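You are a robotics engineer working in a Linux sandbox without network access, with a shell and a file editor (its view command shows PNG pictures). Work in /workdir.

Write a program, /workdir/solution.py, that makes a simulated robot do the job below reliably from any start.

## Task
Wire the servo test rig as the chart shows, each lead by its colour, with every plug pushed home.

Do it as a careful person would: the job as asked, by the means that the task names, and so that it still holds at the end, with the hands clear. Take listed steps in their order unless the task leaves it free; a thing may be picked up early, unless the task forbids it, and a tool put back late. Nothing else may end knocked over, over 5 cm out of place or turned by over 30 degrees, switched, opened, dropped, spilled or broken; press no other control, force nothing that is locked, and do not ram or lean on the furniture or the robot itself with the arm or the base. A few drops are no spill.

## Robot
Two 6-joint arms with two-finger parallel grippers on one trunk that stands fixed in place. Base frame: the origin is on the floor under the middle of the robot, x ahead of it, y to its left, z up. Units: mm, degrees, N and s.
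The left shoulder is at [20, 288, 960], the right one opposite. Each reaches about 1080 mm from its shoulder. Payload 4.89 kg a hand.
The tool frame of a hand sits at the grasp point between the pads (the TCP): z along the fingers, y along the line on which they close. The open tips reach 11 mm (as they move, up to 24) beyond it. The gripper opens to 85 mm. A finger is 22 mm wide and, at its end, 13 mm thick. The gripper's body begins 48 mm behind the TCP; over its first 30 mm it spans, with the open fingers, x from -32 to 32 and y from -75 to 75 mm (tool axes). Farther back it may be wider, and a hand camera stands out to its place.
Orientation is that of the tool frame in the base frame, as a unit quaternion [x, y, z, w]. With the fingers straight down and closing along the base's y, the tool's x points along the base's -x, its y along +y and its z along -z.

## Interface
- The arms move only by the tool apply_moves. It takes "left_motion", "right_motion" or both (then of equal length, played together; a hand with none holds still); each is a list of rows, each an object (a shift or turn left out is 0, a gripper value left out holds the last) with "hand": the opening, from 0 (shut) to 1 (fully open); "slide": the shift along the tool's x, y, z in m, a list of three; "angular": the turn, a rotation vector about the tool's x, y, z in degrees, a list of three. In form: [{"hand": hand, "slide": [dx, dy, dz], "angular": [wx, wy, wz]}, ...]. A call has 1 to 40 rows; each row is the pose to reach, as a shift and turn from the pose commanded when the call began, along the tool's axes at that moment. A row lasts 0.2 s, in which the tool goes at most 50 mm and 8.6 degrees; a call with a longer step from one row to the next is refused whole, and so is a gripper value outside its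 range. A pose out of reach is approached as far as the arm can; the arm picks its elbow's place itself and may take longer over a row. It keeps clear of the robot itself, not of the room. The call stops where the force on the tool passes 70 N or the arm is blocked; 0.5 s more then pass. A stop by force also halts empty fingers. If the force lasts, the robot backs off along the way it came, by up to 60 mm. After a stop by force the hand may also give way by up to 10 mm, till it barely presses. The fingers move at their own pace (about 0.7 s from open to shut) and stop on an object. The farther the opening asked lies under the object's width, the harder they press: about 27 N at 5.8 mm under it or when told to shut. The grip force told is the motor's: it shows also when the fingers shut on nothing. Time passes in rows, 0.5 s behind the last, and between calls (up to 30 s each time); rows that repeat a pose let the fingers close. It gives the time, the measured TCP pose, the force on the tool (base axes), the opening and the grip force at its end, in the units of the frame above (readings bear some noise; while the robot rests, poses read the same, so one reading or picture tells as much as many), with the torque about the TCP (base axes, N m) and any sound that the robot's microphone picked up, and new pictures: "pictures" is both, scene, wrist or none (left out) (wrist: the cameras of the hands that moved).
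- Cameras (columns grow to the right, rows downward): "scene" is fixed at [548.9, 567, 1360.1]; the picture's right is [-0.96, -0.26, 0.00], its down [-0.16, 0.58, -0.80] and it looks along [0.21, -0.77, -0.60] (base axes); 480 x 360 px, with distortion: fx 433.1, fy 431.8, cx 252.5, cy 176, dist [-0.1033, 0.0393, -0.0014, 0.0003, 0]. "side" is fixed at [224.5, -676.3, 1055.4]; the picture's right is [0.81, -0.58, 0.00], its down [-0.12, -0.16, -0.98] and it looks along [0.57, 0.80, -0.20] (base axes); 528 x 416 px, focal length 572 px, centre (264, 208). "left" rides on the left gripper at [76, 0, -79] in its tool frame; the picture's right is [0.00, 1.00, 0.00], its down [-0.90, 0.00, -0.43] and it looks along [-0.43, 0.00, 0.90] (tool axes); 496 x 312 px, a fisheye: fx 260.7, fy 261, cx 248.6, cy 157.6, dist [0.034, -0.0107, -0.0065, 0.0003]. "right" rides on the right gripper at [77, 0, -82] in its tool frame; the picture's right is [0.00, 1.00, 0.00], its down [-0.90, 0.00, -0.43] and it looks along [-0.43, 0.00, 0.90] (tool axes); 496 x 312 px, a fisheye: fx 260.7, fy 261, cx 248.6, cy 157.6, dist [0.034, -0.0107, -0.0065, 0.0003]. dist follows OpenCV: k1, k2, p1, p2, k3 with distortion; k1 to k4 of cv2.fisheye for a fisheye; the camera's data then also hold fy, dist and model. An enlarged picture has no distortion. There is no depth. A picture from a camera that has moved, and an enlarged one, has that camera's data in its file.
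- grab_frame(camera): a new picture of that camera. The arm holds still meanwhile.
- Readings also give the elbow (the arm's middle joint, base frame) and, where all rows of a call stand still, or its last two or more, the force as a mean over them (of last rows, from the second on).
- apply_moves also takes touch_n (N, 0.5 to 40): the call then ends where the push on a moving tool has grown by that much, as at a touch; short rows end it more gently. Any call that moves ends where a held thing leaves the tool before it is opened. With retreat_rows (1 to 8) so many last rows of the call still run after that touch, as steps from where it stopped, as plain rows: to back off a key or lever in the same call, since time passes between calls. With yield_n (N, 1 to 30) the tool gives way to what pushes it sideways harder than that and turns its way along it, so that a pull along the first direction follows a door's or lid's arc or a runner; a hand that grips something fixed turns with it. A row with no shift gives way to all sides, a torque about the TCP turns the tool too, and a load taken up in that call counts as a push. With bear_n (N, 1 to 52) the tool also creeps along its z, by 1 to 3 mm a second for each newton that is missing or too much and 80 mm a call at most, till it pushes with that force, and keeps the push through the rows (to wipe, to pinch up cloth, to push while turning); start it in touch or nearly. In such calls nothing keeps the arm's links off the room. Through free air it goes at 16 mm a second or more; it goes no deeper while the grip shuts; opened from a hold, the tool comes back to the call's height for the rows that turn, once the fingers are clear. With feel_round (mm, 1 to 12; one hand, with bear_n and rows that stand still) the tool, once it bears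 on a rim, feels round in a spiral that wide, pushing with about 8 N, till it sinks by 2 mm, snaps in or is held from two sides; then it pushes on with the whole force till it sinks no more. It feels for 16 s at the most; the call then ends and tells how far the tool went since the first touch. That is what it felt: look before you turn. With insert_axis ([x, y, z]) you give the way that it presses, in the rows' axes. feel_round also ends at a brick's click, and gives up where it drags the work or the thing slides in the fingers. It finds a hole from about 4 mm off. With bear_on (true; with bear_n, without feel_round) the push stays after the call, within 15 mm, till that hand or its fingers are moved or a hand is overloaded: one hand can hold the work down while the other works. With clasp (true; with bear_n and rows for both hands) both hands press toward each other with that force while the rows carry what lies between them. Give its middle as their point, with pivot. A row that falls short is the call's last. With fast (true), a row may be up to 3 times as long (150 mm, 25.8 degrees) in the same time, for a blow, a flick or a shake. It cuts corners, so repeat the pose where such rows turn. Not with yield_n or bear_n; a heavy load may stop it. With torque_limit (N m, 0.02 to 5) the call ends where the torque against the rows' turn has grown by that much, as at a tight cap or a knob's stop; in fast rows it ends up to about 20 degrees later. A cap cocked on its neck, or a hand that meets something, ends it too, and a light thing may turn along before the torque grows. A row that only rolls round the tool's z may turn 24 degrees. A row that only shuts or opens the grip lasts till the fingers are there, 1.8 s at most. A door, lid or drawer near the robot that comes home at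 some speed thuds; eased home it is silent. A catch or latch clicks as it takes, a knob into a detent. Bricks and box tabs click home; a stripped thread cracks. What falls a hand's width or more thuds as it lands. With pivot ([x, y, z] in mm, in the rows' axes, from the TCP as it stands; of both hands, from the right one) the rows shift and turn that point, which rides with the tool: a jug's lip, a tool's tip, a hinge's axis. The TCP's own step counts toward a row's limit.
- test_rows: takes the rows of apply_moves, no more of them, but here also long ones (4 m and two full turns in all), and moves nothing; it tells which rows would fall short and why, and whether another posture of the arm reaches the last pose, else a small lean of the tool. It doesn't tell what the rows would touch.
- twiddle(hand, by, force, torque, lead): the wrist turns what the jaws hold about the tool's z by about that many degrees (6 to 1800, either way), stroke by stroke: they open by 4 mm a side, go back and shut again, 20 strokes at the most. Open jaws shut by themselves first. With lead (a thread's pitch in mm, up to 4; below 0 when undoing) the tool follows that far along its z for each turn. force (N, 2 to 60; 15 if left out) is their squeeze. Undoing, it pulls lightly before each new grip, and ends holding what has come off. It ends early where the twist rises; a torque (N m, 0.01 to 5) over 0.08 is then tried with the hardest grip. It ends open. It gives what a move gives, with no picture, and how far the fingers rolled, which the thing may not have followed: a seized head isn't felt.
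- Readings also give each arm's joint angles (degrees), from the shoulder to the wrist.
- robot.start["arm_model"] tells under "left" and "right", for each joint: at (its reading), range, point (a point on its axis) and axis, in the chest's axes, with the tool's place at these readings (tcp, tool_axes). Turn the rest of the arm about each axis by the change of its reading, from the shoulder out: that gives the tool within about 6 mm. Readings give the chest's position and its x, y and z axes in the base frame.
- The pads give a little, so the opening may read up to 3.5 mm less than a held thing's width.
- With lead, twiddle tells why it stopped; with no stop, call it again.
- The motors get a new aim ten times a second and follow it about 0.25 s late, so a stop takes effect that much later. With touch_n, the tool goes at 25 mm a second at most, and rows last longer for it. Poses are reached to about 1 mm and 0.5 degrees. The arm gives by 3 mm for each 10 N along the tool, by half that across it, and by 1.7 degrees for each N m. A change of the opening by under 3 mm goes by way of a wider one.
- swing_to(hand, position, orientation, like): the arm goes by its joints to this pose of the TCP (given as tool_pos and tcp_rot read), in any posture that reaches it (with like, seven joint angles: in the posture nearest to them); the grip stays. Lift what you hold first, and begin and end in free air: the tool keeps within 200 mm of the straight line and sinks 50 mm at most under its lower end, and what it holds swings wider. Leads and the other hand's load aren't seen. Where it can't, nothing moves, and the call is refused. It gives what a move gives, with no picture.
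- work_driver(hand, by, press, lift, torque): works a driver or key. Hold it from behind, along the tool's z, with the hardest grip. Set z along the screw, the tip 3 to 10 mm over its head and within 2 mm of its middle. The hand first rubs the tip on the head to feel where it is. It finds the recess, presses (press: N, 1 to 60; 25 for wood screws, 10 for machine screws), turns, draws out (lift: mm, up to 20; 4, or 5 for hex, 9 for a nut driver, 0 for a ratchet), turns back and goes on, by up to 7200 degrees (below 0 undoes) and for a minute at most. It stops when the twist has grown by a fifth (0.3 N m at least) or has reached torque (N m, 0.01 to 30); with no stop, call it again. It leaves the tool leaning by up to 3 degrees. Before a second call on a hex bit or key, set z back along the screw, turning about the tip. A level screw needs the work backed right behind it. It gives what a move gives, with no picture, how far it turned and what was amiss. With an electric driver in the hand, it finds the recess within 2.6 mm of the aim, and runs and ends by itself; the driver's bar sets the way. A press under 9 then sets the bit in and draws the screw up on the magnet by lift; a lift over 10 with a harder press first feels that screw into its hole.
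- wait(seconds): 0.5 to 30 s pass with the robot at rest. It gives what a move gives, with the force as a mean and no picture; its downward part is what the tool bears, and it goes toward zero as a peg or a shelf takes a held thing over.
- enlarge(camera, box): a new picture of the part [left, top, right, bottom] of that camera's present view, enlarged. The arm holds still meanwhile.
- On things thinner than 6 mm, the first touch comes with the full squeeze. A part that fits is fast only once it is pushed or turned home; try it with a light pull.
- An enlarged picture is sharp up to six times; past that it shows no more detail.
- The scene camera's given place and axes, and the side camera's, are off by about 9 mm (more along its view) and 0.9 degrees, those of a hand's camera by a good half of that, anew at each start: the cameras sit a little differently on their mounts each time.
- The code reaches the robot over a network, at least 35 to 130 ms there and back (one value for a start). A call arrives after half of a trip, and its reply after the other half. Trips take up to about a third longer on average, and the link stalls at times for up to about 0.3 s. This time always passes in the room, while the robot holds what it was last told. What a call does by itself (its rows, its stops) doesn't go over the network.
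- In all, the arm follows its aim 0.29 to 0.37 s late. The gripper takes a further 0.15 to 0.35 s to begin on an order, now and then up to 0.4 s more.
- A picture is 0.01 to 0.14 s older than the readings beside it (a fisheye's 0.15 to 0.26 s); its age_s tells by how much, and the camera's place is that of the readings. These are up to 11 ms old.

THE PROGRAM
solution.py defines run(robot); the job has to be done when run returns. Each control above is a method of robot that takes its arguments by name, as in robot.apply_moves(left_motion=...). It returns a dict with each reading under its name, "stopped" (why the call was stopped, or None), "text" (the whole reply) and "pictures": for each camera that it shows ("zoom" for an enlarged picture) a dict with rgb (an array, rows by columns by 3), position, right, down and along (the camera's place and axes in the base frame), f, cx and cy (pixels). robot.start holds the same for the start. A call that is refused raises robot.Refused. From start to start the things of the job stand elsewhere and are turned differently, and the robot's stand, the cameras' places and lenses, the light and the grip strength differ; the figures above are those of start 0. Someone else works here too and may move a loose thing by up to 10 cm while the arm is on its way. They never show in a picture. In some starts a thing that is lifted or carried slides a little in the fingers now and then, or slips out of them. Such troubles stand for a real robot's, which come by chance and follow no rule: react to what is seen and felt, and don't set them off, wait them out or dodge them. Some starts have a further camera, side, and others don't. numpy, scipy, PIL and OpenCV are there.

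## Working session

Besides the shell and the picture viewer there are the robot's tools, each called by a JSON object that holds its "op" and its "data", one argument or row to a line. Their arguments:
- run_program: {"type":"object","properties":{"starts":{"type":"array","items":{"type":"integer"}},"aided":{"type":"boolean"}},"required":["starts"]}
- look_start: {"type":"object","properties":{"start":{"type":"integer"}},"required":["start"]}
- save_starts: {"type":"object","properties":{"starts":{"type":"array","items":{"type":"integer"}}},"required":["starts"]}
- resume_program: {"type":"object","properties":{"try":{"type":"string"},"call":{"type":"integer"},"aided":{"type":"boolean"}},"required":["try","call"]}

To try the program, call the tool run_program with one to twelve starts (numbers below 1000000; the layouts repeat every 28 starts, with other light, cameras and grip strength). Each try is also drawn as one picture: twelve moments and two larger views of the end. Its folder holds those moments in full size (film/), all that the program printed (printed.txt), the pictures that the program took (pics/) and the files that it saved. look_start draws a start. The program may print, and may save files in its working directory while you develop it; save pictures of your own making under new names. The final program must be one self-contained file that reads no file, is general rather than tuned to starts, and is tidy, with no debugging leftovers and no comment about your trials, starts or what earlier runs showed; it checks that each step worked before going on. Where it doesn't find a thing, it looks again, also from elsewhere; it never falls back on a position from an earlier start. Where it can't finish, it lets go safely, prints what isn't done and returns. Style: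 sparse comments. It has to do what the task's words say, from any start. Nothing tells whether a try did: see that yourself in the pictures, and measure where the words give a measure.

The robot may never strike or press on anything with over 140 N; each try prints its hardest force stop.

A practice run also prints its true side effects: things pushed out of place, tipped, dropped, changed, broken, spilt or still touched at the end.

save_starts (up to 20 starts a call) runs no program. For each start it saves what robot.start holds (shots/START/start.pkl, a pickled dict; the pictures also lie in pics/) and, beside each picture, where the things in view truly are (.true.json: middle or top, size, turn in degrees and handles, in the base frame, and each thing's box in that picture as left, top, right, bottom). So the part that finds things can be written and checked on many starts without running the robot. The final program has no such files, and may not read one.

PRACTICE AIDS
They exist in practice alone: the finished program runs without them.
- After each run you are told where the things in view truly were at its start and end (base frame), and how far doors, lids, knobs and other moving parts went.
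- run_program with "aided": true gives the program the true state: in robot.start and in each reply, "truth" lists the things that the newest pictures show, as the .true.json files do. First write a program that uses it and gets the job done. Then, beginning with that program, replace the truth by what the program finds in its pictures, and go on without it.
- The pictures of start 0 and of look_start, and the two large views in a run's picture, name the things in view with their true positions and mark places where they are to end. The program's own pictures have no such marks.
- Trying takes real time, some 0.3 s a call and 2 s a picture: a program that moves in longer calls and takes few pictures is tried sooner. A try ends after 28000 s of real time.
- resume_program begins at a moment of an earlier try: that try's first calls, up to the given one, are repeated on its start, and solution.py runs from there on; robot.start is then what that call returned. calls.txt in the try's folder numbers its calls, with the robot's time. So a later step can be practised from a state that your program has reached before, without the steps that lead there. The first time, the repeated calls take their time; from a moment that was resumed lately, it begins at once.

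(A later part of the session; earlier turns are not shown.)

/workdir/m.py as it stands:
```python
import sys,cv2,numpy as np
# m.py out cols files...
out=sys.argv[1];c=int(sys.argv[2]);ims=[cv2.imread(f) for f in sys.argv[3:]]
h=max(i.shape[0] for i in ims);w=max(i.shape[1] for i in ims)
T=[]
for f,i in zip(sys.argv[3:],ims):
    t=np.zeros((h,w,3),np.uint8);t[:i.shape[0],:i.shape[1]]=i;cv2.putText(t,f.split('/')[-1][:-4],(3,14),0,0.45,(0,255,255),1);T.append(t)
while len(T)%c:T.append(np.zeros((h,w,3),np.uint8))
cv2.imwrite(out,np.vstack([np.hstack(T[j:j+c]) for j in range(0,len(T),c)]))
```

```bash
cd /workdir; head -24 runs/006_start0/printed.txt | cut -c1-260; python3 m.py v/a.png 4 $(ls runs/006_start0/pics/*zoom.png) $(ls runs/006_start0/pics/*right.png | tail -7 | head -3) $(ls runs/006_start0/pics/*scene.png | tail -1)
```

```text
a 2.3 want [ 690 -180  800] at [ 689.2 -178.7  800.6] rot [-0.1  0.2  0. ] F [0.3 0.6 0.2] T [-0.03, 0.0, 0.01] w 85.1 0.1 stop None []
a 3.2 want [ 690 -180  790] at [ 690.7 -180.8  789.8] rot [ 0.   0.  -0.1] F [-0.5  0.2  0.2] T [-0.01, 0.01, 0.02] w 85.1 0.1 stop None []
h0 5.1 want [ 690 -180  775] at [ 690.8 -179.8  775.1] rot [ 0.  -0.1 -0.1] F [-0.5  0.7 -1.1] T [-0.01, 0.03, 0.02] w 0.0 22.3 stop None []
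touch 7.9 want [ 690 -180  750] at [ 690.1 -181.2  766.1] rot [ 0.   0.1 -0. ] F [ 0.2  0.  -0.3] T [0.0, -0.01, 0.02] w 0.0 21.8 stop stopped in row 11 (right hand): the force on the tool changed by as much as was asked; the commanded pose now lies on the row
after 9.2 want [ 690.1 -181.2  766.1] at [ 690.1 -181.2  766.1] rot [-0.  -0.1  0. ] F [-0.1  0.1 -0.5] T [0.0, -0.02, 0.03] w 0.0 22.4 stop None []
h0.19 11.1 want [ 690 -180  775] at [ 689.4 -179.1  774.5] rot [ 0.  -0.1 -0.1] F [ 0.2 -0.3  0.1] T [0.01, 0.0, 0.02] w 16.0 0.1 stop None []
touch 14.2 want [ 690 -180  750] at [ 690.7 -179.6  766.1] rot [ 0.   0.1 -0. ] F [-0.6  0.5  0.4] T [0.02, 0.0, -0.04] w 16.0 0.1 stop stopped in row 13 (right hand): the force on the tool changed by as much as was asked; the commanded pose now lies on the ro
after 15.5 want [ 690.7 -179.6  766.1] at [ 690.4 -178.7  766.2] rot [-0.  -0.1  0. ] F [-0.5 -0.1  0.7] T [0.0, 0.0, 0.01] w 16.0 0.1 stop None []
h0.3 17.4 want [ 690 -180  775] at [ 690.5 -179.7  774.6] rot [ 0.  -0.1  0.3] F [-0.4  0.1 -0.4] T [-0.02, 0.0, -0.01] w 26.0 0.1 stop None []
touch 20.5 want [ 690 -180  750] at [ 689.9 -180.7  766.1] rot [-0.   0.1  0. ] F [ 0.5 -0.7  1. ] T [-0.01, 0.0, 0.02] w 26.0 0.0 stop stopped in row 13 (right hand): the force on the tool changed by as much as was asked; the commanded pose now lies on the ro
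after 21.8 want [ 689.9 -180.7  766.1] at [ 690.  -180.6  766.1] rot [ 0.  -0.1 -0. ] F [-0.4  0.7  0.2] T [-0.03, -0.02, 0.0] w 26.0 0.1 stop None []
h0.4 23.7 want [ 690 -180  775] at [ 689.6 -180.4  774.6] rot [ 0.  -0.1 -0.1] F [ 0.4  0.4 -0.3] T [0.02, 0.02, -0.02] w 33.6 0.0 stop None []
touch 26.6 want [ 690 -180  750] at [ 690.6 -179.5  765. ] rot [ 0.   0.1 -0. ] F [0.2 0.3 0.4] T [-0.02, -0.02, 0.0] w 33.6 0.1 stop stopped in row 12 (right hand): the force on the tool changed by as much as was asked; the commanded pose now lies on the row'
after 27.9 want [ 690.6 -179.5  765. ] at [ 690.6 -179.5  765.1] rot [-0.  -0.1  0. ] F [-0.2 -1.5 -0.2] T [-0.05, 0.05, 0.01] w 33.6 0.1 stop None []
p20 30.2 want [ 690 -180  775] at [ 688.7 -179.9  774.8] rot [ 0.2  0.3 -0.1] F [ 0.  -0.2  0.2] T [0.03, 0.01, 0.0] w 26.3 0.0 stop None []
touch 32.5 want [ 690 -180  750] at [ 690.5 -179.7  768.1] rot [-0.1  0.  -0. ] F [0.5 0.  0.6] T [-0.03, -0.04, 0.04] w 26.3 0.2 stop stopped in row 9 (right hand): the force on the tool changed by as much as was asked; the commanded pose now lies on the row'
above 35.1 want [ 770.5 -227.8  809.3] at [ 768.8 -228.5  810.9] rot [-0.3 -0.2  0.4] F [-0.6 -0.7  0.9] T [0.02, 0.02, 0.05] w 30.6 0.1 stop None []
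[([782.0, -229.0, 748.0], -96.0, 90, [742.0, 754.0]), ([774.0, -297.0, 748.0], -96.0, 90, [742.0, 754.0])]
near 36.0 want [ 770.5 -227.8  784.3] at [ 770.6 -227.8  783.7] rot [ 0.1 -0.1 -0. ] F [ 0.1  0.5 -0.1] T [-0.02, 0.0, 0.01] w 30.6 0.1 stop None []
down 37.3 want [ 770.5 -227.8  769.3] at [ 770.5 -227.   769.3] rot [ 0.1 -0.1 -0. ] F [ 0.5  0.1 -0.8] T [-0.05, 0.02, 0.01] w 30.6 0.1 stop None []
shut 39.2 want [ 770.5 -227.   769.3] at [ 770.5 -227.   769.2] rot [0. 0. 0.] F [-0.4 -0.2  1. ] T [0.02, 0.0, 0.02] w 15.9 26.7 stop None []
[([782.0, -228.0, 748.0], -96.0, 90, [742.0, 754.0]), ([774.0, -297.0, 748.0], -96.0, 90, [742.0, 754.0])]
lift 40.7 want [ 770.5 -227.   793.2] at [ 770.8 -225.9  793.5] rot [0. 0. 0.] F [ 0.  -0.8  0.3] T [-0.04, -0.01, -0.01] w 15.9 26.9 stop None []
[([783.0, -227.0, 772.0], -96.0, 90, [766.0, 778.0]), ([774.0, -297.0, 748.0], -96.0, 90, [742.0, 754.0])]
```

View /workdir/v/a.png

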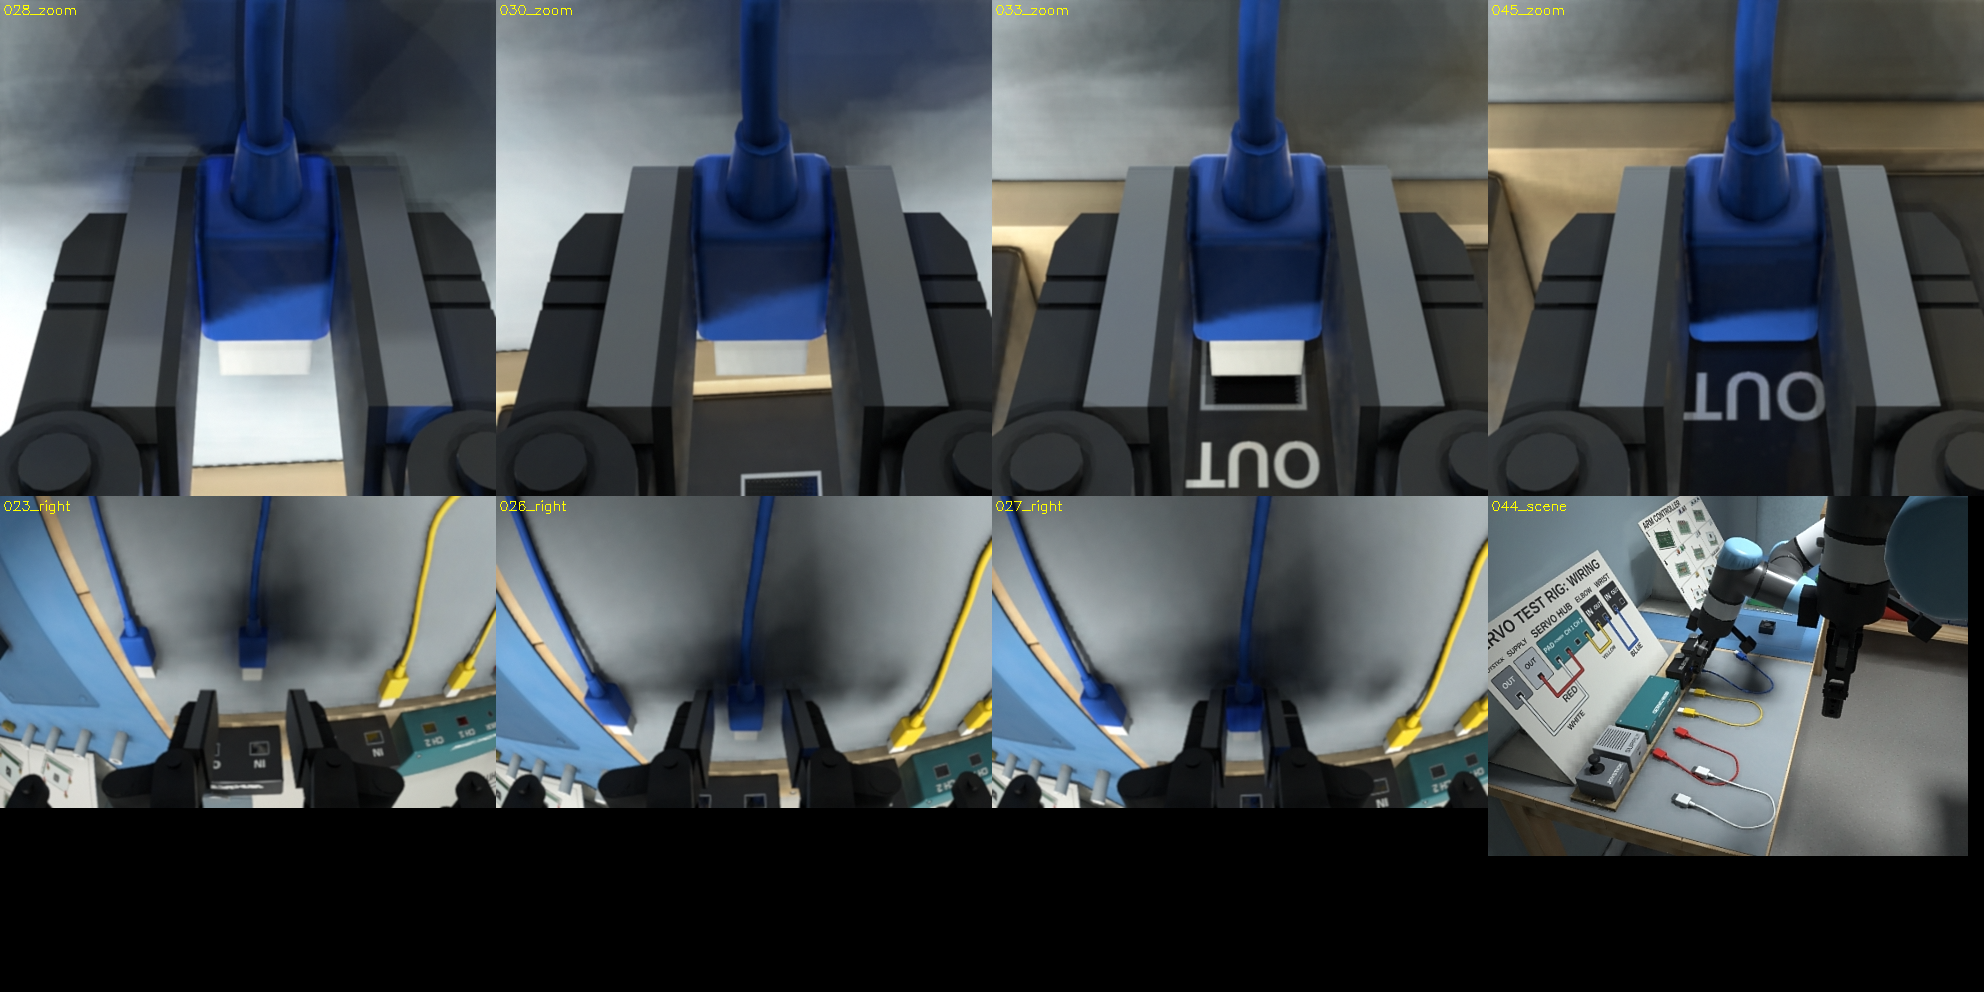

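```bash
mkdir -p /workdir/src; cd /workdir; cat > src/10_core.py <<'E'
"""Wires the servo test rig as its chart shows. Lengths in mm, angles in degrees."""
import cv2
import numpy as np
from scipy.optimize import least_squares
from scipy.spatial.transform import Rotation

X, Y, Z = np.eye(3)

# The rig's sockets from left to right: name, offset from the hub's middle, shape,
# and the face's brightness between the hole (0) and its rim (1).
SOCKETS = [
    ("JOYSTICK OUT", 192, "flat", 0.55), ("SUPPLY OUT", 123, "round", 0.9),
    ("PAD", 58, "flat", 0.1), ("POWER", 20, "round", 0.1),
    ("CH 1", -20, "square", 0.1), ("CH 2", -58, "square", 0.1),
    ("ELBOW IN", -111, "square", 0.05), ("ELBOW OUT", -149, "square", 0.05),
    ("WRIST IN", -201, "square", 0.05), ("WRIST OUT", -239, "square", 0.05),
]
HOLES = {"flat": (13.0, 5.5), "round": (6.5, 6.5), "square": (13.2, 9.2)}
SOCKET_HEIGHT = 30.0

SHAPES = {"white": "flat", "red": "round", "yellow": "square", "blue": "square"}
NOSES = {"flat": (9.0, 12.0, 4.5), "round": (10.0, 5.5, 5.5), "square": (13.0, 12.0, 8.0)}
BODY = np.array([22.0, 16.0, 12.0])

FULL_OPENING = 85.0
FINGER_REACH = 24.0
FINGER_WIDTH = 22.0
FINGER_THICKNESS = 13.0
LEAN = 12.0


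class Trouble(Exception):
    pass


def turn(axis, degrees):
    return Rotation.from_rotvec(np.asarray(axis) * degrees, degrees=True).as_matrix()


def rotvec(matrix):
    return Rotation.from_matrix(matrix).as_rotvec(degrees=True)


def heading(direction):
    return np.degrees(np.arctan2(direction[1], direction[0]))


def wrap(degrees):
    return (degrees + 180) % 360 - 180


def unit(v):
    return v / (np.linalg.norm(v, axis=-1, keepdims=True) + 1e-9)


def stance(yaw=0.0, lean=LEAN, roll=0.0):
    """Tool axes with the fingers down, leaning towards the heading `yaw`."""
    return turn(Z, yaw) @ turn(X, roll) @ turn(Y, 180 - lean)


class Pose:
    def __init__(self, p, R):
        self.p, self.R = np.asarray(p, float), np.asarray(R, float)

    def __call__(self, points):
        return np.asarray(points) @ self.R.T + self.p

    def __matmul__(self, other):
        return Pose(self(other.p), self.R @ other.R)

    def inverse(self):
        return Pose(-self.R.T @ self.p, self.R.T)

    def shifted(self, by):
        return Pose(self.p + by, self.R)

    def nudged(self, six):
        return self @ Pose(six[:3], turn(six[3:6], 1))

    @property
    def yaw(self):
        return heading(self.R[:, 0])


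def camera_pose(picture):
    axes = np.column_stack([picture["right"], picture["down"], picture["along"]])
    return Pose(picture["position"], Rotation.from_matrix(axes).as_matrix())


class View:
    """A hand camera's picture with the camera's pose."""

    def __init__(self, picture, pose):
        self.picture, self.pose = picture, pose
        self.rgb = picture["rgb"]

    def project(self, points):
        c = self.picture
        q = (np.asarray(points) - self.pose.p) @ self.pose.R
        if c.get("model") == "fisheye":
            r = np.hypot(q[..., 0], q[..., 1]) + 1e-9
            t = np.arctan2(r, q[..., 2])
            scale = t * np.polyval([*c["dist"][::-1], 1.0], t * t) / r
        else:
            scale = 1 / np.maximum(q[..., 2], 1e-3)
        return q[..., :2] * scale[..., None] * (c["f"], c.get("fy", c["f"])) + (c["cx"], c["cy"])

    def ray(self, pixel):
        c = self.picture
        q = (np.asarray(pixel, float) - (c["cx"], c["cy"])) / (c["f"], c.get("fy", c["f"]))
        if c.get("model") == "fisheye":
            r = t = np.linalg.norm(q) + 1e-9
            for _ in range(5):
                t = r / np.polyval([*c["dist"][::-1], 1.0], t * t)
            q = q / r * np.tan(t)
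        return unit(self.pose.R @ np.append(q, 1.0))

    def inside(self, pixels, margin=0):
        h, w = self.rgb.shape[:2]
        return np.all((pixels >= margin) & (pixels <= np.array([w, h]) - 1 - margin), axis=-1)

    def sample(self, points):
        """Colours at a grid of points in space."""
        uv = self.project(points).astype(np.float32)
        return cv2.remap(self.rgb.astype(np.float32), uv[..., 0], uv[..., 1], cv2.INTER_LINEAR)


def grid(centre, across, down, half_width, half_height, per_mm):
    u = np.arange(-round(half_width * per_mm), round(half_width * per_mm) + 1) / per_mm
    v = np.arange(-round(half_height * per_mm), round(half_height * per_mm) + 1) / per_mm
    return centre + u[None, :, None] * across + v[:, None, None] * down


class Hand:
    def __init__(self, robot, side):
        self.robot, self.side = robot, side
        self.sign = 1 if side == "left" else -1
        self.read(robot.start)
        self.lens = robot.start["pictures"][side]
        self.stated_mounts = [self.pose.inverse() @ camera_pose(self.lens)]
        self.mount_error = np.zeros(6)

    def read(self, reply):
        rotation = Rotation.from_quat(reply[self.side + "_tcp_rot"]).as_matrix()
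        self.pose = Pose(reply[self.side + "_tool_pos"], rotation)
        self.force = np.array(reply[self.side + "_wrist_force"])
        self.width = reply[self.side + "_gripper_width"]
        return reply

    @property
    def mount(self):
        """The camera's pose in the tool frame."""
        p = np.mean([m.p for m in self.stated_mounts], axis=0)
        R = Rotation.from_matrix([m.R for m in self.stated_mounts]).mean().as_matrix()
        return Pose(p, R).nudged(self.mount_error)

    def rows(self, path, step):
        rows, back, last = [], self.pose.inverse(), Pose(np.zeros(3), np.eye(3))
        for target in path:
            goal = back @ target
            spin = rotvec(last.R.T @ goal.R)
            n = int(max(np.linalg.norm(goal.p - last.p) / step, np.linalg.norm(spin) / 7)) + 1
            for k in range(1, n + 1):
                rows.append({"slide": list((last.p + (goal.p - last.p) * k / n) / 1000),
                             "angular": list(rotvec(last.R @ turn(spin, k / n)))})
            last = goal
        return rows

    def move(self, *path, step=40.0, opening=None, rest=0, **options):
        """Goes through the poses of `path`; no pose means standing still."""
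        while True:
            rows = self.rows(path or [self.pose], step)
            rows += rows[-1:] * rest
            if len(rows) <= 40 or step >= 45:
                break
            step = min(step * 1.25, 45)
        if opening is not None:
            rows = [dict(row, hand=opening / FULL_OPENING) for row in rows]
        return self.read(self.robot.apply_moves(**{self.side + "_motion": rows}, **options))

    def go(self, *path, **options):
        """A move through free air."""
        reply = self.move(*path, **options)
        if reply["stopped"] or np.linalg.norm(self.pose.p - path[-1].p) > 8:
            raise Trouble(f"the {self.side} hand did not arrive ({reply['stopped']})")

    def settle(self, target, within=0.5):
        for _ in range(3):
            if (np.linalg.norm(self.pose.p - target.p) < within
                    and np.linalg.norm(rotvec(self.pose.R.T @ target.R)) < 0.6):
                break
            self.go(target, touch_n=12)

    def park(self):
        high = self.pose.shifted(Z * max(0, 960 - self.pose.p[2]))
        self.go(high, Pose([480, 380 * self.sign, 1020], stance()))

    def aimed(self, target, distance, axes):
        """The tool pose that has `target` in the middle of the picture."""
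        camera = Pose(np.zeros(3), axes) @ self.mount
        return Pose(target - distance * camera.R[:, 2] - camera.p, axes)

    def snapshot(self):
        picture = self.robot.grab_frame(camera=self.side)["pictures"][self.side]
        return View(picture, camera_pose(picture).nudged(self.mount_error))

    def look(self, points, margin=0.0):
        """An enlarged picture of the place round `points`."""
        points = np.atleast_2d(points)
        points = (points[:, None] + margin * np.vstack([np.eye(3), -np.eye(3)])).reshape(-1, 3)
        uv = View(self.lens, self.pose @ self.mount).project(points)
        size = np.array(self.lens["rgb"].shape[1::-1])
        low = np.clip(uv.min(axis=0), 0, size - 41)
        high = np.clip(uv.max(axis=0), low + 40, size - 1)
        reply = self.robot.enlarge(camera=self.side, box=[int(v) for v in (*low, *high)])
        picture = reply["pictures"]["zoom"]
        self.stated_mounts.append(self.pose.inverse() @ camera_pose(picture))
        return View(picture, camera_pose(picture).nudged(self.mount_error))

E
cat > src/20_rig.py <<'E'

# ---------------------------------------------------------------- the rig

def hub_pixel(view):
    """Middle of the largest teal patch."""
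    hsv = cv2.cvtColor(cv2.GaussianBlur(view.rgb, (0, 0), 1), cv2.COLOR_RGB2HSV)
    mask = cv2.inRange(hsv, (78, 90, 35), (99, 255, 255))
    mask = cv2.morphologyEx(mask, cv2.MORPH_CLOSE, np.ones((5, 5), np.uint8))
    count, _, stats, middles = cv2.connectedComponentsWithStats(mask)
    big = [i for i in range(1, count) if stats[i, cv2.CC_STAT_AREA] > 500]
    if not big:
        return None
    largest = max(stats[i, cv2.CC_STAT_AREA] for i in big)
    # The chart shows a teal hub too, but higher up, which is lower in the picture.
    return min((middles[i] for i in big if stats[i, cv2.CC_STAT_AREA] > 0.4 * largest),
               key=lambda middle: middle[1])


def nearest_point(rays):
    across = [np.eye(3) - np.outer(d, d) for _, d in rays]
    return np.linalg.solve(sum(across), sum(a @ p for a, (p, _) in zip(across, rays)))


def socket_match(image, index, per_mm):
    _, _, shape, face = SOCKETS[index]
    w, h = HOLES[shape]
    x, y, _ = np.moveaxis(grid(np.zeros(3), X, Y, w / 2 + 2.5, h / 2 + 2.5, per_mm), -1, 0)
    edge = np.hypot(x, y) - w / 2 if shape == "round" else np.maximum(abs(x) - w / 2, abs(y) - h / 2)
    template = np.clip(edge * per_mm + 0.5, 0, 1) - (1 - face) * np.clip((edge - 0.8) * per_mm + 0.5, 0, 1)
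    template = cv2.GaussianBlur(template.astype(np.float32), (0, 0), 1.2)
    grey = image[..., 0] if 2 <= index <= 5 else image.mean(axis=2)
    top, left = template.shape[0] // 2, template.shape[1] // 2
    score = cv2.matchTemplate(np.ascontiguousarray(grey) + 1, template, cv2.TM_CCOEFF_NORMED)
    return np.pad(np.nan_to_num(score), ((top, top), (left, left)))


def peak(score):
    """Highest value of a map and its place, to a part of a pixel."""
    v, u = np.unravel_index(np.argmax(score[1:-1, 1:-1]), np.subtract(score.shape, 2))
    patch = score[v:v + 3, u:u + 3]
    fine = [np.clip((a - c) / (2 * (a + c - 2 * b) - 1e-9), -1, 1) for a, b, c in (patch[1], patch[:, 1])]
    return patch[1, 1], np.array([u + 1, v + 1]) + fine


class Rig:
    """The rig's frame: origin amid the hub's sockets, x into the faces, y to the left."""

    def __init__(self, pose):
        self.pose = pose
        self.sightings = []

    @property
    def bench(self):
        return self.pose.p[2] - SOCKET_HEIGHT

    def socket(self, index):
        return Pose(self.pose([0, SOCKETS[index][1], 0]), self.pose.R)

    def row_shift(self, view, reach):
        """The shift that best lays the row of sockets on the picture."""
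        per_mm, best = 3, (-1, np.zeros(3))
        ahead, left, _ = self.pose.R.T
        shown = [i for i in range(len(SOCKETS)) if view.inside(view.project(self.socket(i).p), -60)]
        sight = unit(np.mean([self.socket(i).p for i in shown or [3]], axis=0) - view.pose.p)
        for depth in np.arange(-reach, reach + 1, 6):
            total = 0
            for i in shown:
                points = grid(self.socket(i).p + depth * sight, -left, -Z, reach + 12, reach + 10, per_mm)
                score = socket_match(view.sample(points), i, per_mm)
                total = total + np.maximum(cv2.dilate(score, np.ones((3, 3))), 0) ** 3
            if shown and total.max() > best[0]:
                v, u = np.unravel_index(np.argmax(total), total.shape)
                best = total.max(), points[v, u] - self.socket(shown[-1]).p
        return best[1]

    def sight(self, hand, view, reach):
        """Notes where the picture shows sockets; returns how many it shows."""
        shift, per_mm, found = self.row_shift(view, reach), 8, []
        for i in range(len(SOCKETS)):
            points = grid(self.socket(i).p + shift, -self.pose.R[:, 1], -Z, 12, 10, per_mm)
            if not view.inside(view.project(points[20:-20, 20:-20]), 1).all():
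                continue
            score, (u, v) = peak(socket_match(view.sample(points), i, per_mm))
            if score > 0.65:
                place = points[0, 0] - (u * self.pose.R[:, 1] + v * Z) / per_mm
                found.append((hand, view.picture, i, view.project(place)))
        if len(found) >= 2:
            self.sightings += found
        return len(found)

    def adjust(self, hands):
        """Fits the rig's pose and the cameras' mounts to all sightings; returns the misfits."""
        stated = [camera_pose(picture) for _, picture, _, _ in self.sightings]

        def unpack(x):
            return Pose(x[:3], turn(Z, x[3])), dict(zip(hands, x[4:].reshape(-1, 6)))

        def misfit(x):
            pose, errors = unpack(x)
            pixels = [(View(picture, camera.nudged(errors[hand])).project(pose([0, SOCKETS[i][1], 0])) - uv)
                      * 1000 / picture["f"]
                      for (hand, picture, i, uv), camera in zip(self.sightings, stated)]
            mounts = x[4:] / np.tile([5, 5, 10, 0.5, 0.5, 0.5], len(hands))
            return np.concatenate([np.ravel(pixels), mounts, [x[3] / 5]])

        start = np.concatenate([self.pose.p, [self.pose.yaw], *[hand.mount_error for hand in hands]])
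        fit = least_squares(misfit, start, loss="soft_l1", f_scale=1.5)
        self.pose, errors = unpack(fit.x)
        for hand in hands:
            hand.mount_error = errors[hand]
        return np.linalg.norm(fit.fun[:2 * len(stated)].reshape(-1, 2), axis=1)


def find_rig(hands):
    for ahead, aside, lean in ((640, 170, 15), (560, 280, 25), (600, 120, 0)):
        rays = []
        for hand in hands:
            hand.go(Pose([ahead, aside * hand.sign, 1040], stance(0, lean)), opening=FULL_OPENING, rest=1)
        for hand in hands:
            view = hand.snapshot()
            pixel = hub_pixel(view)
            if pixel is not None:
                rays.append((view.pose.p, view.ray(pixel)))
        if len(rays) == 2:
            hub = nearest_point(rays)
            if all(np.linalg.norm(np.cross(hub - p, d)) < 20 for p, d in rays):
                return Rig(Pose(hub - (25, 0, 12), np.eye(3)))
    raise Trouble("the rig was not found")


def calibrate(rig, hand, hands):
    """Looks at the sockets from many sides, which places both the rig and the camera."""
    middle = 60 if hand.side == "left" else -110
    looks = [(-middle / 2, 290, 0, 25, 0), (0, 220, -30, 30, 0), (70, 220, 30, 15, 0), (60, 215, 0, 48, 0),
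             (0, 215, 0, 28, 22), (50, 215, 0, 28, -22), (0, 175, 0, 25, 0)]
    good = 0
    for aside, distance, yaw, lean, roll in looks:
        target = rig.pose([0, middle + (aside if not good else aside * hand.sign), 0])
        pose = hand.aimed(target, distance, stance(rig.pose.yaw + yaw * hand.sign, lean, roll * hand.sign))
        hand.go(pose.shifted(Z * max(0, rig.bench + 95 - pose.p[2])), opening=FULL_OPENING, rest=2)
        view = hand.look([target + side * 0.36 * distance * rig.pose.R[:, 1] for side in (-1, 1)], 15)
        if rig.sight(hand, view, 12 if good else 42) >= 2:
            good += 1
            misfits = rig.adjust(hands)
    if good < 4 or np.median(misfits) > 3:
        raise Trouble(f"the {hand.side} camera could not place the sockets")

E
cat > dev_log.py <<'E'

# ---- dev harness
import pickle, time, traceback
np.set_printoptions(precision=1, suppress=True, linewidth=200)
LOG=[]
class Spy:
    def __init__(s,r): s.r=r; s.start=r.start; s.Refused=r.Refused; s.truth=r.start.get('truth'); s.n=0; s.t=0
    def __getattr__(s,k):
        f=getattr(s.r,k)
        def g(**kw):
            o=f(**kw); s.n+=1; s.t=o.get('time',s.t)
            if o.get('pictures'): s.truth=o.get('truth')
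            h=[l for l in o['text'].split('\n') if l.startswith('heard')]
            if h: print('   [%d]'%s.n,h)
            return o
        return g
def plain(v):
    if isinstance(v,View): return dict(T='View',picture=v.picture,pose=plain(v.pose))
    if isinstance(v,Pose): return dict(T='Pose',p=v.p,R=v.R)
    if isinstance(v,(list,tuple)): return [plain(a) for a in v]
    if isinstance(v,dict): return {k:plain(a) for k,a in v.items()}
    return v
def note(kind,**kw): LOG.append(plain(dict(kw,kind=kind)))
def dump(): pickle.dump(LOG,open('log.pkl','wb'))
E
cat > t1.py <<'E'
def run(robot):
    robot=Spy(robot)
    hands=[Hand(robot,'left'),Hand(robot,'right')]
    rig=find_rig(hands); print('coarse',rig.pose.p)
    s0=rig.sight
    def s1(h,v,r):
        t=time.time();n=s0(h,v,r);print(h.side,'f',v.picture['f'],'found',n,h.pose.p,round(time.time()-t,1));return n
    rig.sight=s1
    hands[1].park(); calibrate(rig,hands[0],hands); print(rig.pose.p,rig.pose.yaw,hands[0].mount_error)
    hands[0].park(); calibrate(rig,hands[1],hands)
    m=rig.adjust(hands)
    print('RIG',rig.pose.p,round(rig.pose.yaw,2),hands[0].mount_error,hands[1].mount_error,'misfit',np.median(m).round(2),m.max().round(1),len(m))
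    note('cal',s=[(h.side,p,i,uv) for h,p,i,uv in rig.sightings]);dump()
E
cat src/*.py dev_log.py t1.py > solution.py
```

```text
(no output)
```

{"op": "run_program", "data": {
  "starts": [0,8,4]
}}

```text
start 0: the program ran to its end; ended at 54 s after 34 calls; force stops 0; side effects: none; picture: runs/007_start0/film.png
truly, at the start (base frame, mm): white rig lead middle [661.0, 132.0, 745.0]; white rig plug middle [757.0, 152.0, 748.0], turned -99.0 degrees; white rig plug middle [746.0, 84.0, 748.0], turned -100.0 degrees; red rig lead middle [742.0, 57.0, 745.0]; red rig plug middle [838.0, 64.0, 748.0], turned -107.0 degrees; red rig plug middle [820.0, -1.0, 748.0], turned -106.0 degrees; yellow rig lead middle [735.0, -96.0, 745.0]; yellow rig plug middle [828.0, -62.0, 748.0], turned -90.0 degrees; yellow rig plug middle [828.0, -130.0, 748.0], turned -90.0 degrees; blue rig lead middle [685.0, -253.0, 745.0]; blue rig plug middle [782.0, -229.0, 748.0], turned -96.0 degrees; blue rig plug middle [774.0, -297.0, 748.0], turned -96.0 degrees; clear fan cover middle [743.0, -440.0, 753.0], turned 0.0 degrees
truly, at the end (base frame, mm): white rig lead middle [661.0, 132.0, 745.0]; white rig plug middle [757.0, 152.0, 748.0], turned -99.0 degrees; white rig plug middle [746.0, 84.0, 748.0], turned -100.0 degrees; red rig lead middle [742.0, 57.0, 745.0]; red rig plug middle [838.0, 64.0, 748.0], turned -107.0 degrees; red rig plug middle [820.0, -1.0, 748.0], turned -106.0 degrees; yellow rig lead middle [735.0, -96.0, 745.0]; yellow rig plug middle [828.0, -62.0, 748.0], turned -90.0 degrees; yellow rig plug middle [828.0, -130.0, 748.0], turned -90.0 degrees; blue rig lead middle [685.0, -253.0, 745.0]; blue rig plug middle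 [782.0, -229.0, 748.0], turned -96.0 degrees; blue rig plug middle [774.0, -297.0, 748.0], turned -96.0 degrees; wiring chart middle [1047.0, -37.0, 875.0], turned -90.0 degrees; white cover spacer middle [898.0, -375.0, 758.0], turned 180.0 degrees; white cover spacer middle [898.0, -425.0, 758.0], turned 180.0 degrees; clear fan cover middle [743.0, -440.0, 753.0], turned 0.0 degrees
coarse [860.8 -29.  769.8]
left f 598.8 found 5 [737.2   0.3 912.9] 2.3
left f 640.6 found 3 [811.2  61.8 855.9] 0.2
left f 645.6 found 3 [830.9  76.9 871.8] 0.2
left f 580.9 found 3 [781.5  84.3 837.6] 0.2
left f 614.1 found 4 [805.6  -7.5 849.1] 0.2
left f 614.9 found 2 [806.1 106.3 852.7] 0.2
left f 560.6 found 3 [841.9  23.4 836.7] 0.2
[863.1 -31.2 772.4] 0.08088962551940067 [  3.7  -0.8 -15.2  -0.3   0.5  -0. ]
right f 598.1 found 5 [742.6 -86.8 911.6] 4.5
right f 644.3 found 3 [ 790.6 -181.5  872.2] 0.2
right f 654.4 found 4 [ 814.8 -180.7  889.8] 0.2
right f 575.0 found 4 [ 757.6 -199.4  838.5] 0.2
right f 610.8 found 3 [ 786.6 -102.2  861.2] 0.3
right f 618.3 found 4 [ 785.7 -226.9  864.8] 0.2
right f 554.4 found 3 [ 820.9 -139.6  848.7] 0.2
RIG [863.1 -30.5 772.1] 0.07 [  4.2  -1.1 -14.9  -0.3   0.5  -0. ] [-2.   0.2 12.2 -0.2  0.1  0. ] misfit 0.92 2.8 49

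start 8: the program ran to its end; ended at 58 s after 34 calls; force stops 0; side effects: none; picture: runs/007_start8/film.png
truly, at the start (base frame, mm): white rig lead middle [666.0, 257.0, 745.0]; white rig plug middle [751.0, 304.0, 748.0], turned -81.0 degrees; white rig plug middle [762.0, 238.0, 748.0], turned -83.0 degrees; red rig lead middle [735.0, 187.0, 745.0]; red rig plug middle [830.0, 196.0, 748.0], turned -107.0 degrees; red rig plug middle [815.0, 130.0, 748.0], turned -105.0 degrees; yellow rig lead middle [739.0, -4.0, 750.0]; yellow rig plug middle [807.0, 68.0, 748.0], turned -66.0 degrees; yellow rig plug middle [835.0, 7.0, 748.0], turned -66.0 degrees; blue rig lead middle [655.0, -37.0, 745.0]; blue rig plug middle [755.0, -37.0, 748.0], turned -110.0 degrees; blue rig plug middle [732.0, -101.0, 748.0], turned -110.0 degrees; clear fan cover middle [743.0, -290.0, 753.0], turned 0.0 degrees; white cover spacer middle [898.0, -275.0, 758.0], turned 180.0 degrees; white cover spacer middle [898.0, -225.0, 758.0], turned 180.0 degrees; white cover spacer middle [898.0, -325.0, 758.0], turned 180.0 degrees
truly, at the end (base frame, mm): white rig lead middle [666.0, 257.0, 745.0]; white rig plug middle [751.0, 304.0, 748.0], turned -81.0 degrees; white rig plug middle [762.0, 238.0, 748.0], turned -83.0 degrees; red rig lead middle [735.0, 187.0, 745.0]; red rig plug middle [830.0, 196.0, 748.0], turned -107.0 degrees; red rig plug middle [815.0, 130.0, 748.0], turned -105.0 degrees; yellow rig lead middle [739.0, -4.0, 750.0]; yellow rig plug middle [807.0, 68.0, 748.0], turned -66.0 degrees; yellow rig plug middle [835.0, 7.0, 748.0], turned -66.0 degrees; blue rig lead middle [655.0, -37.0, 745.0]; blue rig plug middle [755.0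, -37.0, 748.0], turned -110.0 degrees; blue rig plug middle [732.0, -101.0, 748.0], turned -110.0 degrees; wiring chart middle [1049.0, 100.0, 875.0], turned -90.0 degrees; white cover spacer middle [898.0, -225.0, 758.0], turned 180.0 degrees; white cover spacer middle [898.0, -275.0, 758.0], turned 180.0 degrees; clear fan cover middle [743.0, -290.0, 753.0], turned 0.0 degrees
coarse [887.9 124.3 748.4]
left f 595.7 found 4 [770.8 152.8 892.2] 3.5
left f 648.5 found 4 [792.9 222.1 864.8] 0.2
left f 646.0 found 3 [816.8 229.7 881.2] 0.2
left f 577.6 found 3 [766.  243.2 841.4] 0.2
left f 607.8 found 4 [792.8 150.5 859.2] 0.2
left f 617.5 found 2 [789.3 266.5 857.1] 0.2
left f 551.6 found 3 [828.6 184.9 841.8] 0.3
[862.4 119.7 772.4] 0.06985182626990122 [-2.9  1.1  4.1 -0.3 -0.4 -0.4]
right f 595.7 found 6 [745.7  64.4 917.3] 3.1
right f 641.1 found 3 [805.7 -22.9 864.1] 0.2
right f 650.6 found 4 [828.5 -41.3 879.1] 0.2
right f 575.0 found 4 [775.8 -50.9 838.5] 0.2
right f 618.6 found 3 [804.4  45.  858.8] 0.2
right f 614.9 found 4 [805.8 -76.7 857.6] 0.3
right f 557.1 found 3 [839.5   9.1 841.3] 0.2
RIG [862.2 119.6 772.3] -0.03 [-2.9  0.9  4.2 -0.3 -0.5 -0.3] [-1.8 -3.7 -6.9  0.5  0.7 -0.1] misfit 0.52 2.8 50

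start 4: the program ran to its end; ended at 55 s after 34 calls; force stops 0; side effects: none; picture: runs/007_start4/film.png
truly, at the start (base frame, mm): white rig lead middle [659.0, 149.0, 745.0]; white rig plug middle [738.0, 205.0, 748.0], turned -76.0 degrees; white rig plug middle [755.0, 139.0, 748.0], turned -76.0 degrees; red rig lead middle [732.0, 77.0, 745.0]; red rig plug middle [828.0, 92.0, 748.0], turned -102.0 degrees; red rig plug middle [814.0, 25.0, 748.0], turned -102.0 degrees; yellow rig lead middle [690.0, -82.0, 745.0]; yellow rig plug middle [774.0, -30.0, 748.0], turned -78.0 degrees; yellow rig plug middle [788.0, -96.0, 748.0], turned -78.0 degrees; blue rig lead middle [715.0, -187.0, 745.0]; blue rig plug middle [814.0, -184.0, 748.0], turned -108.0 degrees; blue rig plug middle [793.0, -248.0, 748.0], turned -108.0 degrees; clear fan cover middle [743.0, -390.0, 753.0], turned 0.0 degrees; white cover spacer middle [898.0, -325.0, 758.0], turned 180.0 degrees; white cover spacer middle [898.0, -375.0, 758.0], turned 180.0 degrees
truly, at the end (base frame, mm): white rig lead middle [659.0, 149.0, 745.0]; white rig plug middle [738.0, 205.0, 748.0], turned -76.0 degrees; white rig plug middle [755.0, 139.0, 748.0], turned -76.0 degrees; red rig lead middle [732.0, 77.0, 745.0]; red rig plug middle [828.0, 92.0, 748.0], turned -102.0 degrees; red rig plug middle [814.0, 25.0, 748.0], turned -102.0 degrees; yellow rig lead middle [690.0, -82.0, 745.0]; yellow rig plug middle [774.0, -30.0, 748.0], turned -78.0 degrees; yellow rig plug middle [788.0, -96.0, 748.0], turned -78.0 degrees; blue rig lead middle [715.0, -187.0, 745.0]; blue rig plug middle [814.0, -184.0, 748.0], turned -108.0 degrees; blue rig plug middle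 [793.0, -248.0, 748.0], turned -108.0 degrees; wiring chart middle [1051.0, 10.0, 875.0], turned -90.0 degrees; white cover spacer middle [898.0, -325.0, 758.0], turned 180.0 degrees; white cover spacer middle [898.0, -375.0, 758.0], turned 180.0 degrees; clear fan cover middle [743.0, -390.0, 753.0], turned 0.0 degrees
coarse [862.   22.8 770.2]
left f 602.0 found 5 [741.6  51.9 913.8] 3.5
left f 640.6 found 4 [798.9 115.6 860.5] 0.2
left f 649.4 found 3 [821.  126.9 875.9] 0.2
left f 577.9 found 3 [769.7 139.6 835.6] 0.2
left f 617.5 found 4 [794.6  47.9 852.6] 0.1
left f 614.9 found 2 [794.9 163.1 852.5] 0.2
left f 554.7 found 3 [831.4  80.2 837. ] 0.3
[862.9  19.1 772.2] 0.1400307551218925 [-1.6  5.5 -1.8  0.3  0.2  0. ]
right f 595.3 found 5 [743.9 -36.7 912.8] 4.7
right f 643.9 found 3 [ 796.6 -123.7  871.4] 0.2
right f 646.8 found 4 [ 824.2 -133.6  884.8] 0.2
right f 575.0 found 4 [ 767.1 -145.6  839.8] 0.2
right f 614.1 found 3 [794.1 -51.  859.8] 0.2
right f 615.6 found 4 [ 795.8 -173.1  865. ] 0.3
right f 551.6 found 3 [831.  -86.4 845.5] 0.3
RIG [862.9  19.4 772.2] 0.05 [-1.3  5.5 -1.6  0.3  0.2  0. ] [-2.1 -0.8  3.8  0.8 -0.4 -0.1] misfit 0.95 2.4 50
```

```bash
cd /workdir; cat > t2.py <<'E'
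WIRING={'white':(0,2),'red':(1,3),'yellow':(5,6),'blue':(7,8)}
def true_plugs(robot):
    out=[]
    for t in robot.truth or []:
        if t['name'].endswith('rig plug'):
            c=t['name'].split()[0]
            R=turn(Z,t['yaw']+90)
            out.append(dict(colour=c,pose=Pose(np.array(t['centre'])+R[:,0]*(12-NOSES[SHAPES[c]][0])/2,R),t=t))
    return out
def grip(clear=1.5):
    R=stance()
    tip=np.array([-3.5,0,-6+clear+11*np.sin(np.radians(LEAN))])
    return Pose(tip-FINGER_REACH*R[:,2],R)
def show(tag,h): print('   %s [%d t=%.0f]'%(tag,h.robot.n,h.robot.t),h.pose.p,'F',h.force,'w',h.width)
def survey(robot,rig,h):
    y=rig.pose.p[1]+(120 if h.side=='left' else -130)
    h.go(h.pose.shifted(Z*max(0,880-h.pose.p[2])),Pose([rig.pose.p[0]-150,y,rig.bench+215],stance(0,0)),opening=85,rest=2)
    pts=[[x,y+d,rig.bench] for x in (rig.pose.p[0]-250,rig.pose.p[0]) for d in (-185,185)]
    v=h.look(pts); note('survey',view=v,truth=robot.truth,tool=h.pose,rig=rig.pose,side=h.side)
    return true_plugs(robot)
def plug_in(robot,rig,h,c,P,k):
    G=grip(); g=P@G
    for up,side in ((75,0),(38,0)):
        h.go(g.shifted(Z*up),opening=30,rest=2)
        v=h.look(P.p,38); note('hover',view=v,truth=robot.truth,tool=h.pose,rig=rig.pose,colour=c,guess=P,width=h.width)
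        P=min((q['pose'] for q in true_plugs(robot) if q['colour']==c),key=lambda q:np.linalg.norm(q.p-P.p)); g=P@G
    h.go(g.shifted(Z*16));h.settle(g.shifted(Z*16))
    r=h.move(g,step=4,touch_n=6); show('down '+str(r['stopped'])[:20],h)
    h.move(opening=0,rest=2); show('shut',h)
    if not 14<h.width<17.5:
        print('   BAD GRIP');h.move(opening=30,rest=2);h.go(h.pose.shifted(Z*60));return
    held=h.pose.inverse()@P; held.p[1]=0; held=Pose(held.p,G.inverse().R)
    S=rig.socket(k); nose=NOSES[SHAPES[c]][0]
    def at(gap,up=0): return S@Pose([-11-gap,0,up],np.eye(3))@held.inverse()
    h.go(h.pose.shifted(Z*42),at(nose+20,18),at(nose+14),step=20,rest=2); show('front',h)
    v=h.look((h.pose@held).p,24); note('held',view=v,truth=robot.truth,tool=h.pose,rig=rig.pose,colour=c,held=held,mount=h.mount,socket=k,width=h.width)
    tp=min((q for q in true_plugs(robot) if q['colour']==c),key=lambda q:np.linalg.norm(q['pose'].p-(h.pose@held).p))
    print('   in hand error',tp['pose'].p-(h.pose@held).p,tp['t']['yaw'],tp['t']['tilt'])
    h.go(at(nose+3));h.settle(at(nose+3),0.4)
    r=h.move(at(-3.5),step=1.5,touch_n=22,rest=1); gap=-(S.inverse()@h.pose@held).p[0]-11
    show('push gap %.1f '%gap+str(r['stopped'])[:20],h)
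    if gap>1.5:
        h.go(at(nose+2))
        r=h.move(bear_n=20,feel_round=4,insert_axis=list(h.pose.R.T@S.R[:,0]),rest=2);gap=-(S.inverse()@h.pose@held).p[0]-11
        show('feel gap %.1f '%gap+str(r['stopped']),h);print([l for l in r['text'].split('\n') if not l.startswith(('left','right','chest','time'))])
    h.move(opening=25,rest=2); show('open',h)
    h.go(h.pose.shifted(Z*45-X*5),step=15,rest=2)
    v=h.look(S.p,35); note('seated',view=v,truth=robot.truth,tool=h.pose,rig=rig.pose,colour=c,socket=k,width=h.width)
    print('   ->',[(q['t']['centre'],q['t']['yaw'],q['t']['tilt']) for q in true_plugs(robot) if q['colour']==c])
def run(robot):
    robot=Spy(robot)
    try: job(robot)
    except Exception: traceback.print_exc(file=__import__('sys').stdout)
    dump()
def job(robot):
    hands=[Hand(robot,'left'),Hand(robot,'right')]
    rig=find_rig(hands); print('coarse',rig.pose.p)
    for h in hands: note('coarse',view=h.snapshot())
    hands[1].park(); calibrate(rig,hands[0],hands)
    h=hands[0]
    h.go(h.pose.shifted(Z*60-X*60),h.aimed(rig.pose([160,0,60]),450,stance(0,35)),rest=2)
    note('chart',view=h.look([rig.pose([180,y,z]) for y in (-230,230) for z in (0,220)]),rig=rig.pose)
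    hands[0].park(); calibrate(rig,hands[1],hands)
    m=rig.adjust(hands)
    print('RIG',rig.pose.p,round(rig.pose.yaw,2),hands[0].mount_error,hands[1].mount_error,'misfit',np.median(m).round(2),m.max().round(1),len(m))
    for h,cols in ((hands[1],('yellow','blue')),(hands[0],('white','red'))):
        todo=[(c,k) for c in cols for k in WIRING[c]]
        while todo:
            pl=[q for q in survey(robot,rig,h) if q['pose'].p[2]<765]
            opts=[]
            for c in cols:
                ks=[k for cc,k in todo if cc==c]; ps=sorted((q['pose'] for q in pl if q['colour']==c),key=lambda p:-p.p[1])
                opts+=[(p.p[0],c,p,k) for p,k in zip(ps,ks)]
            if not opts: print('none left',todo);break
            _,c,P,k=max(opts,key=lambda o:o[0])
            print(c,P.p,round(P.yaw),'->',SOCKETS[k][0])
            todo.remove((c,k))
            if abs(P.yaw)>100: print('   SKIP yaw');continue
            plug_in(robot,rig,h,c,P,k)
        survey(robot,rig,h)
        h.park()
E
cat src/*.py dev_log.py t2.py > solution.py
```

```text
(no output)
```

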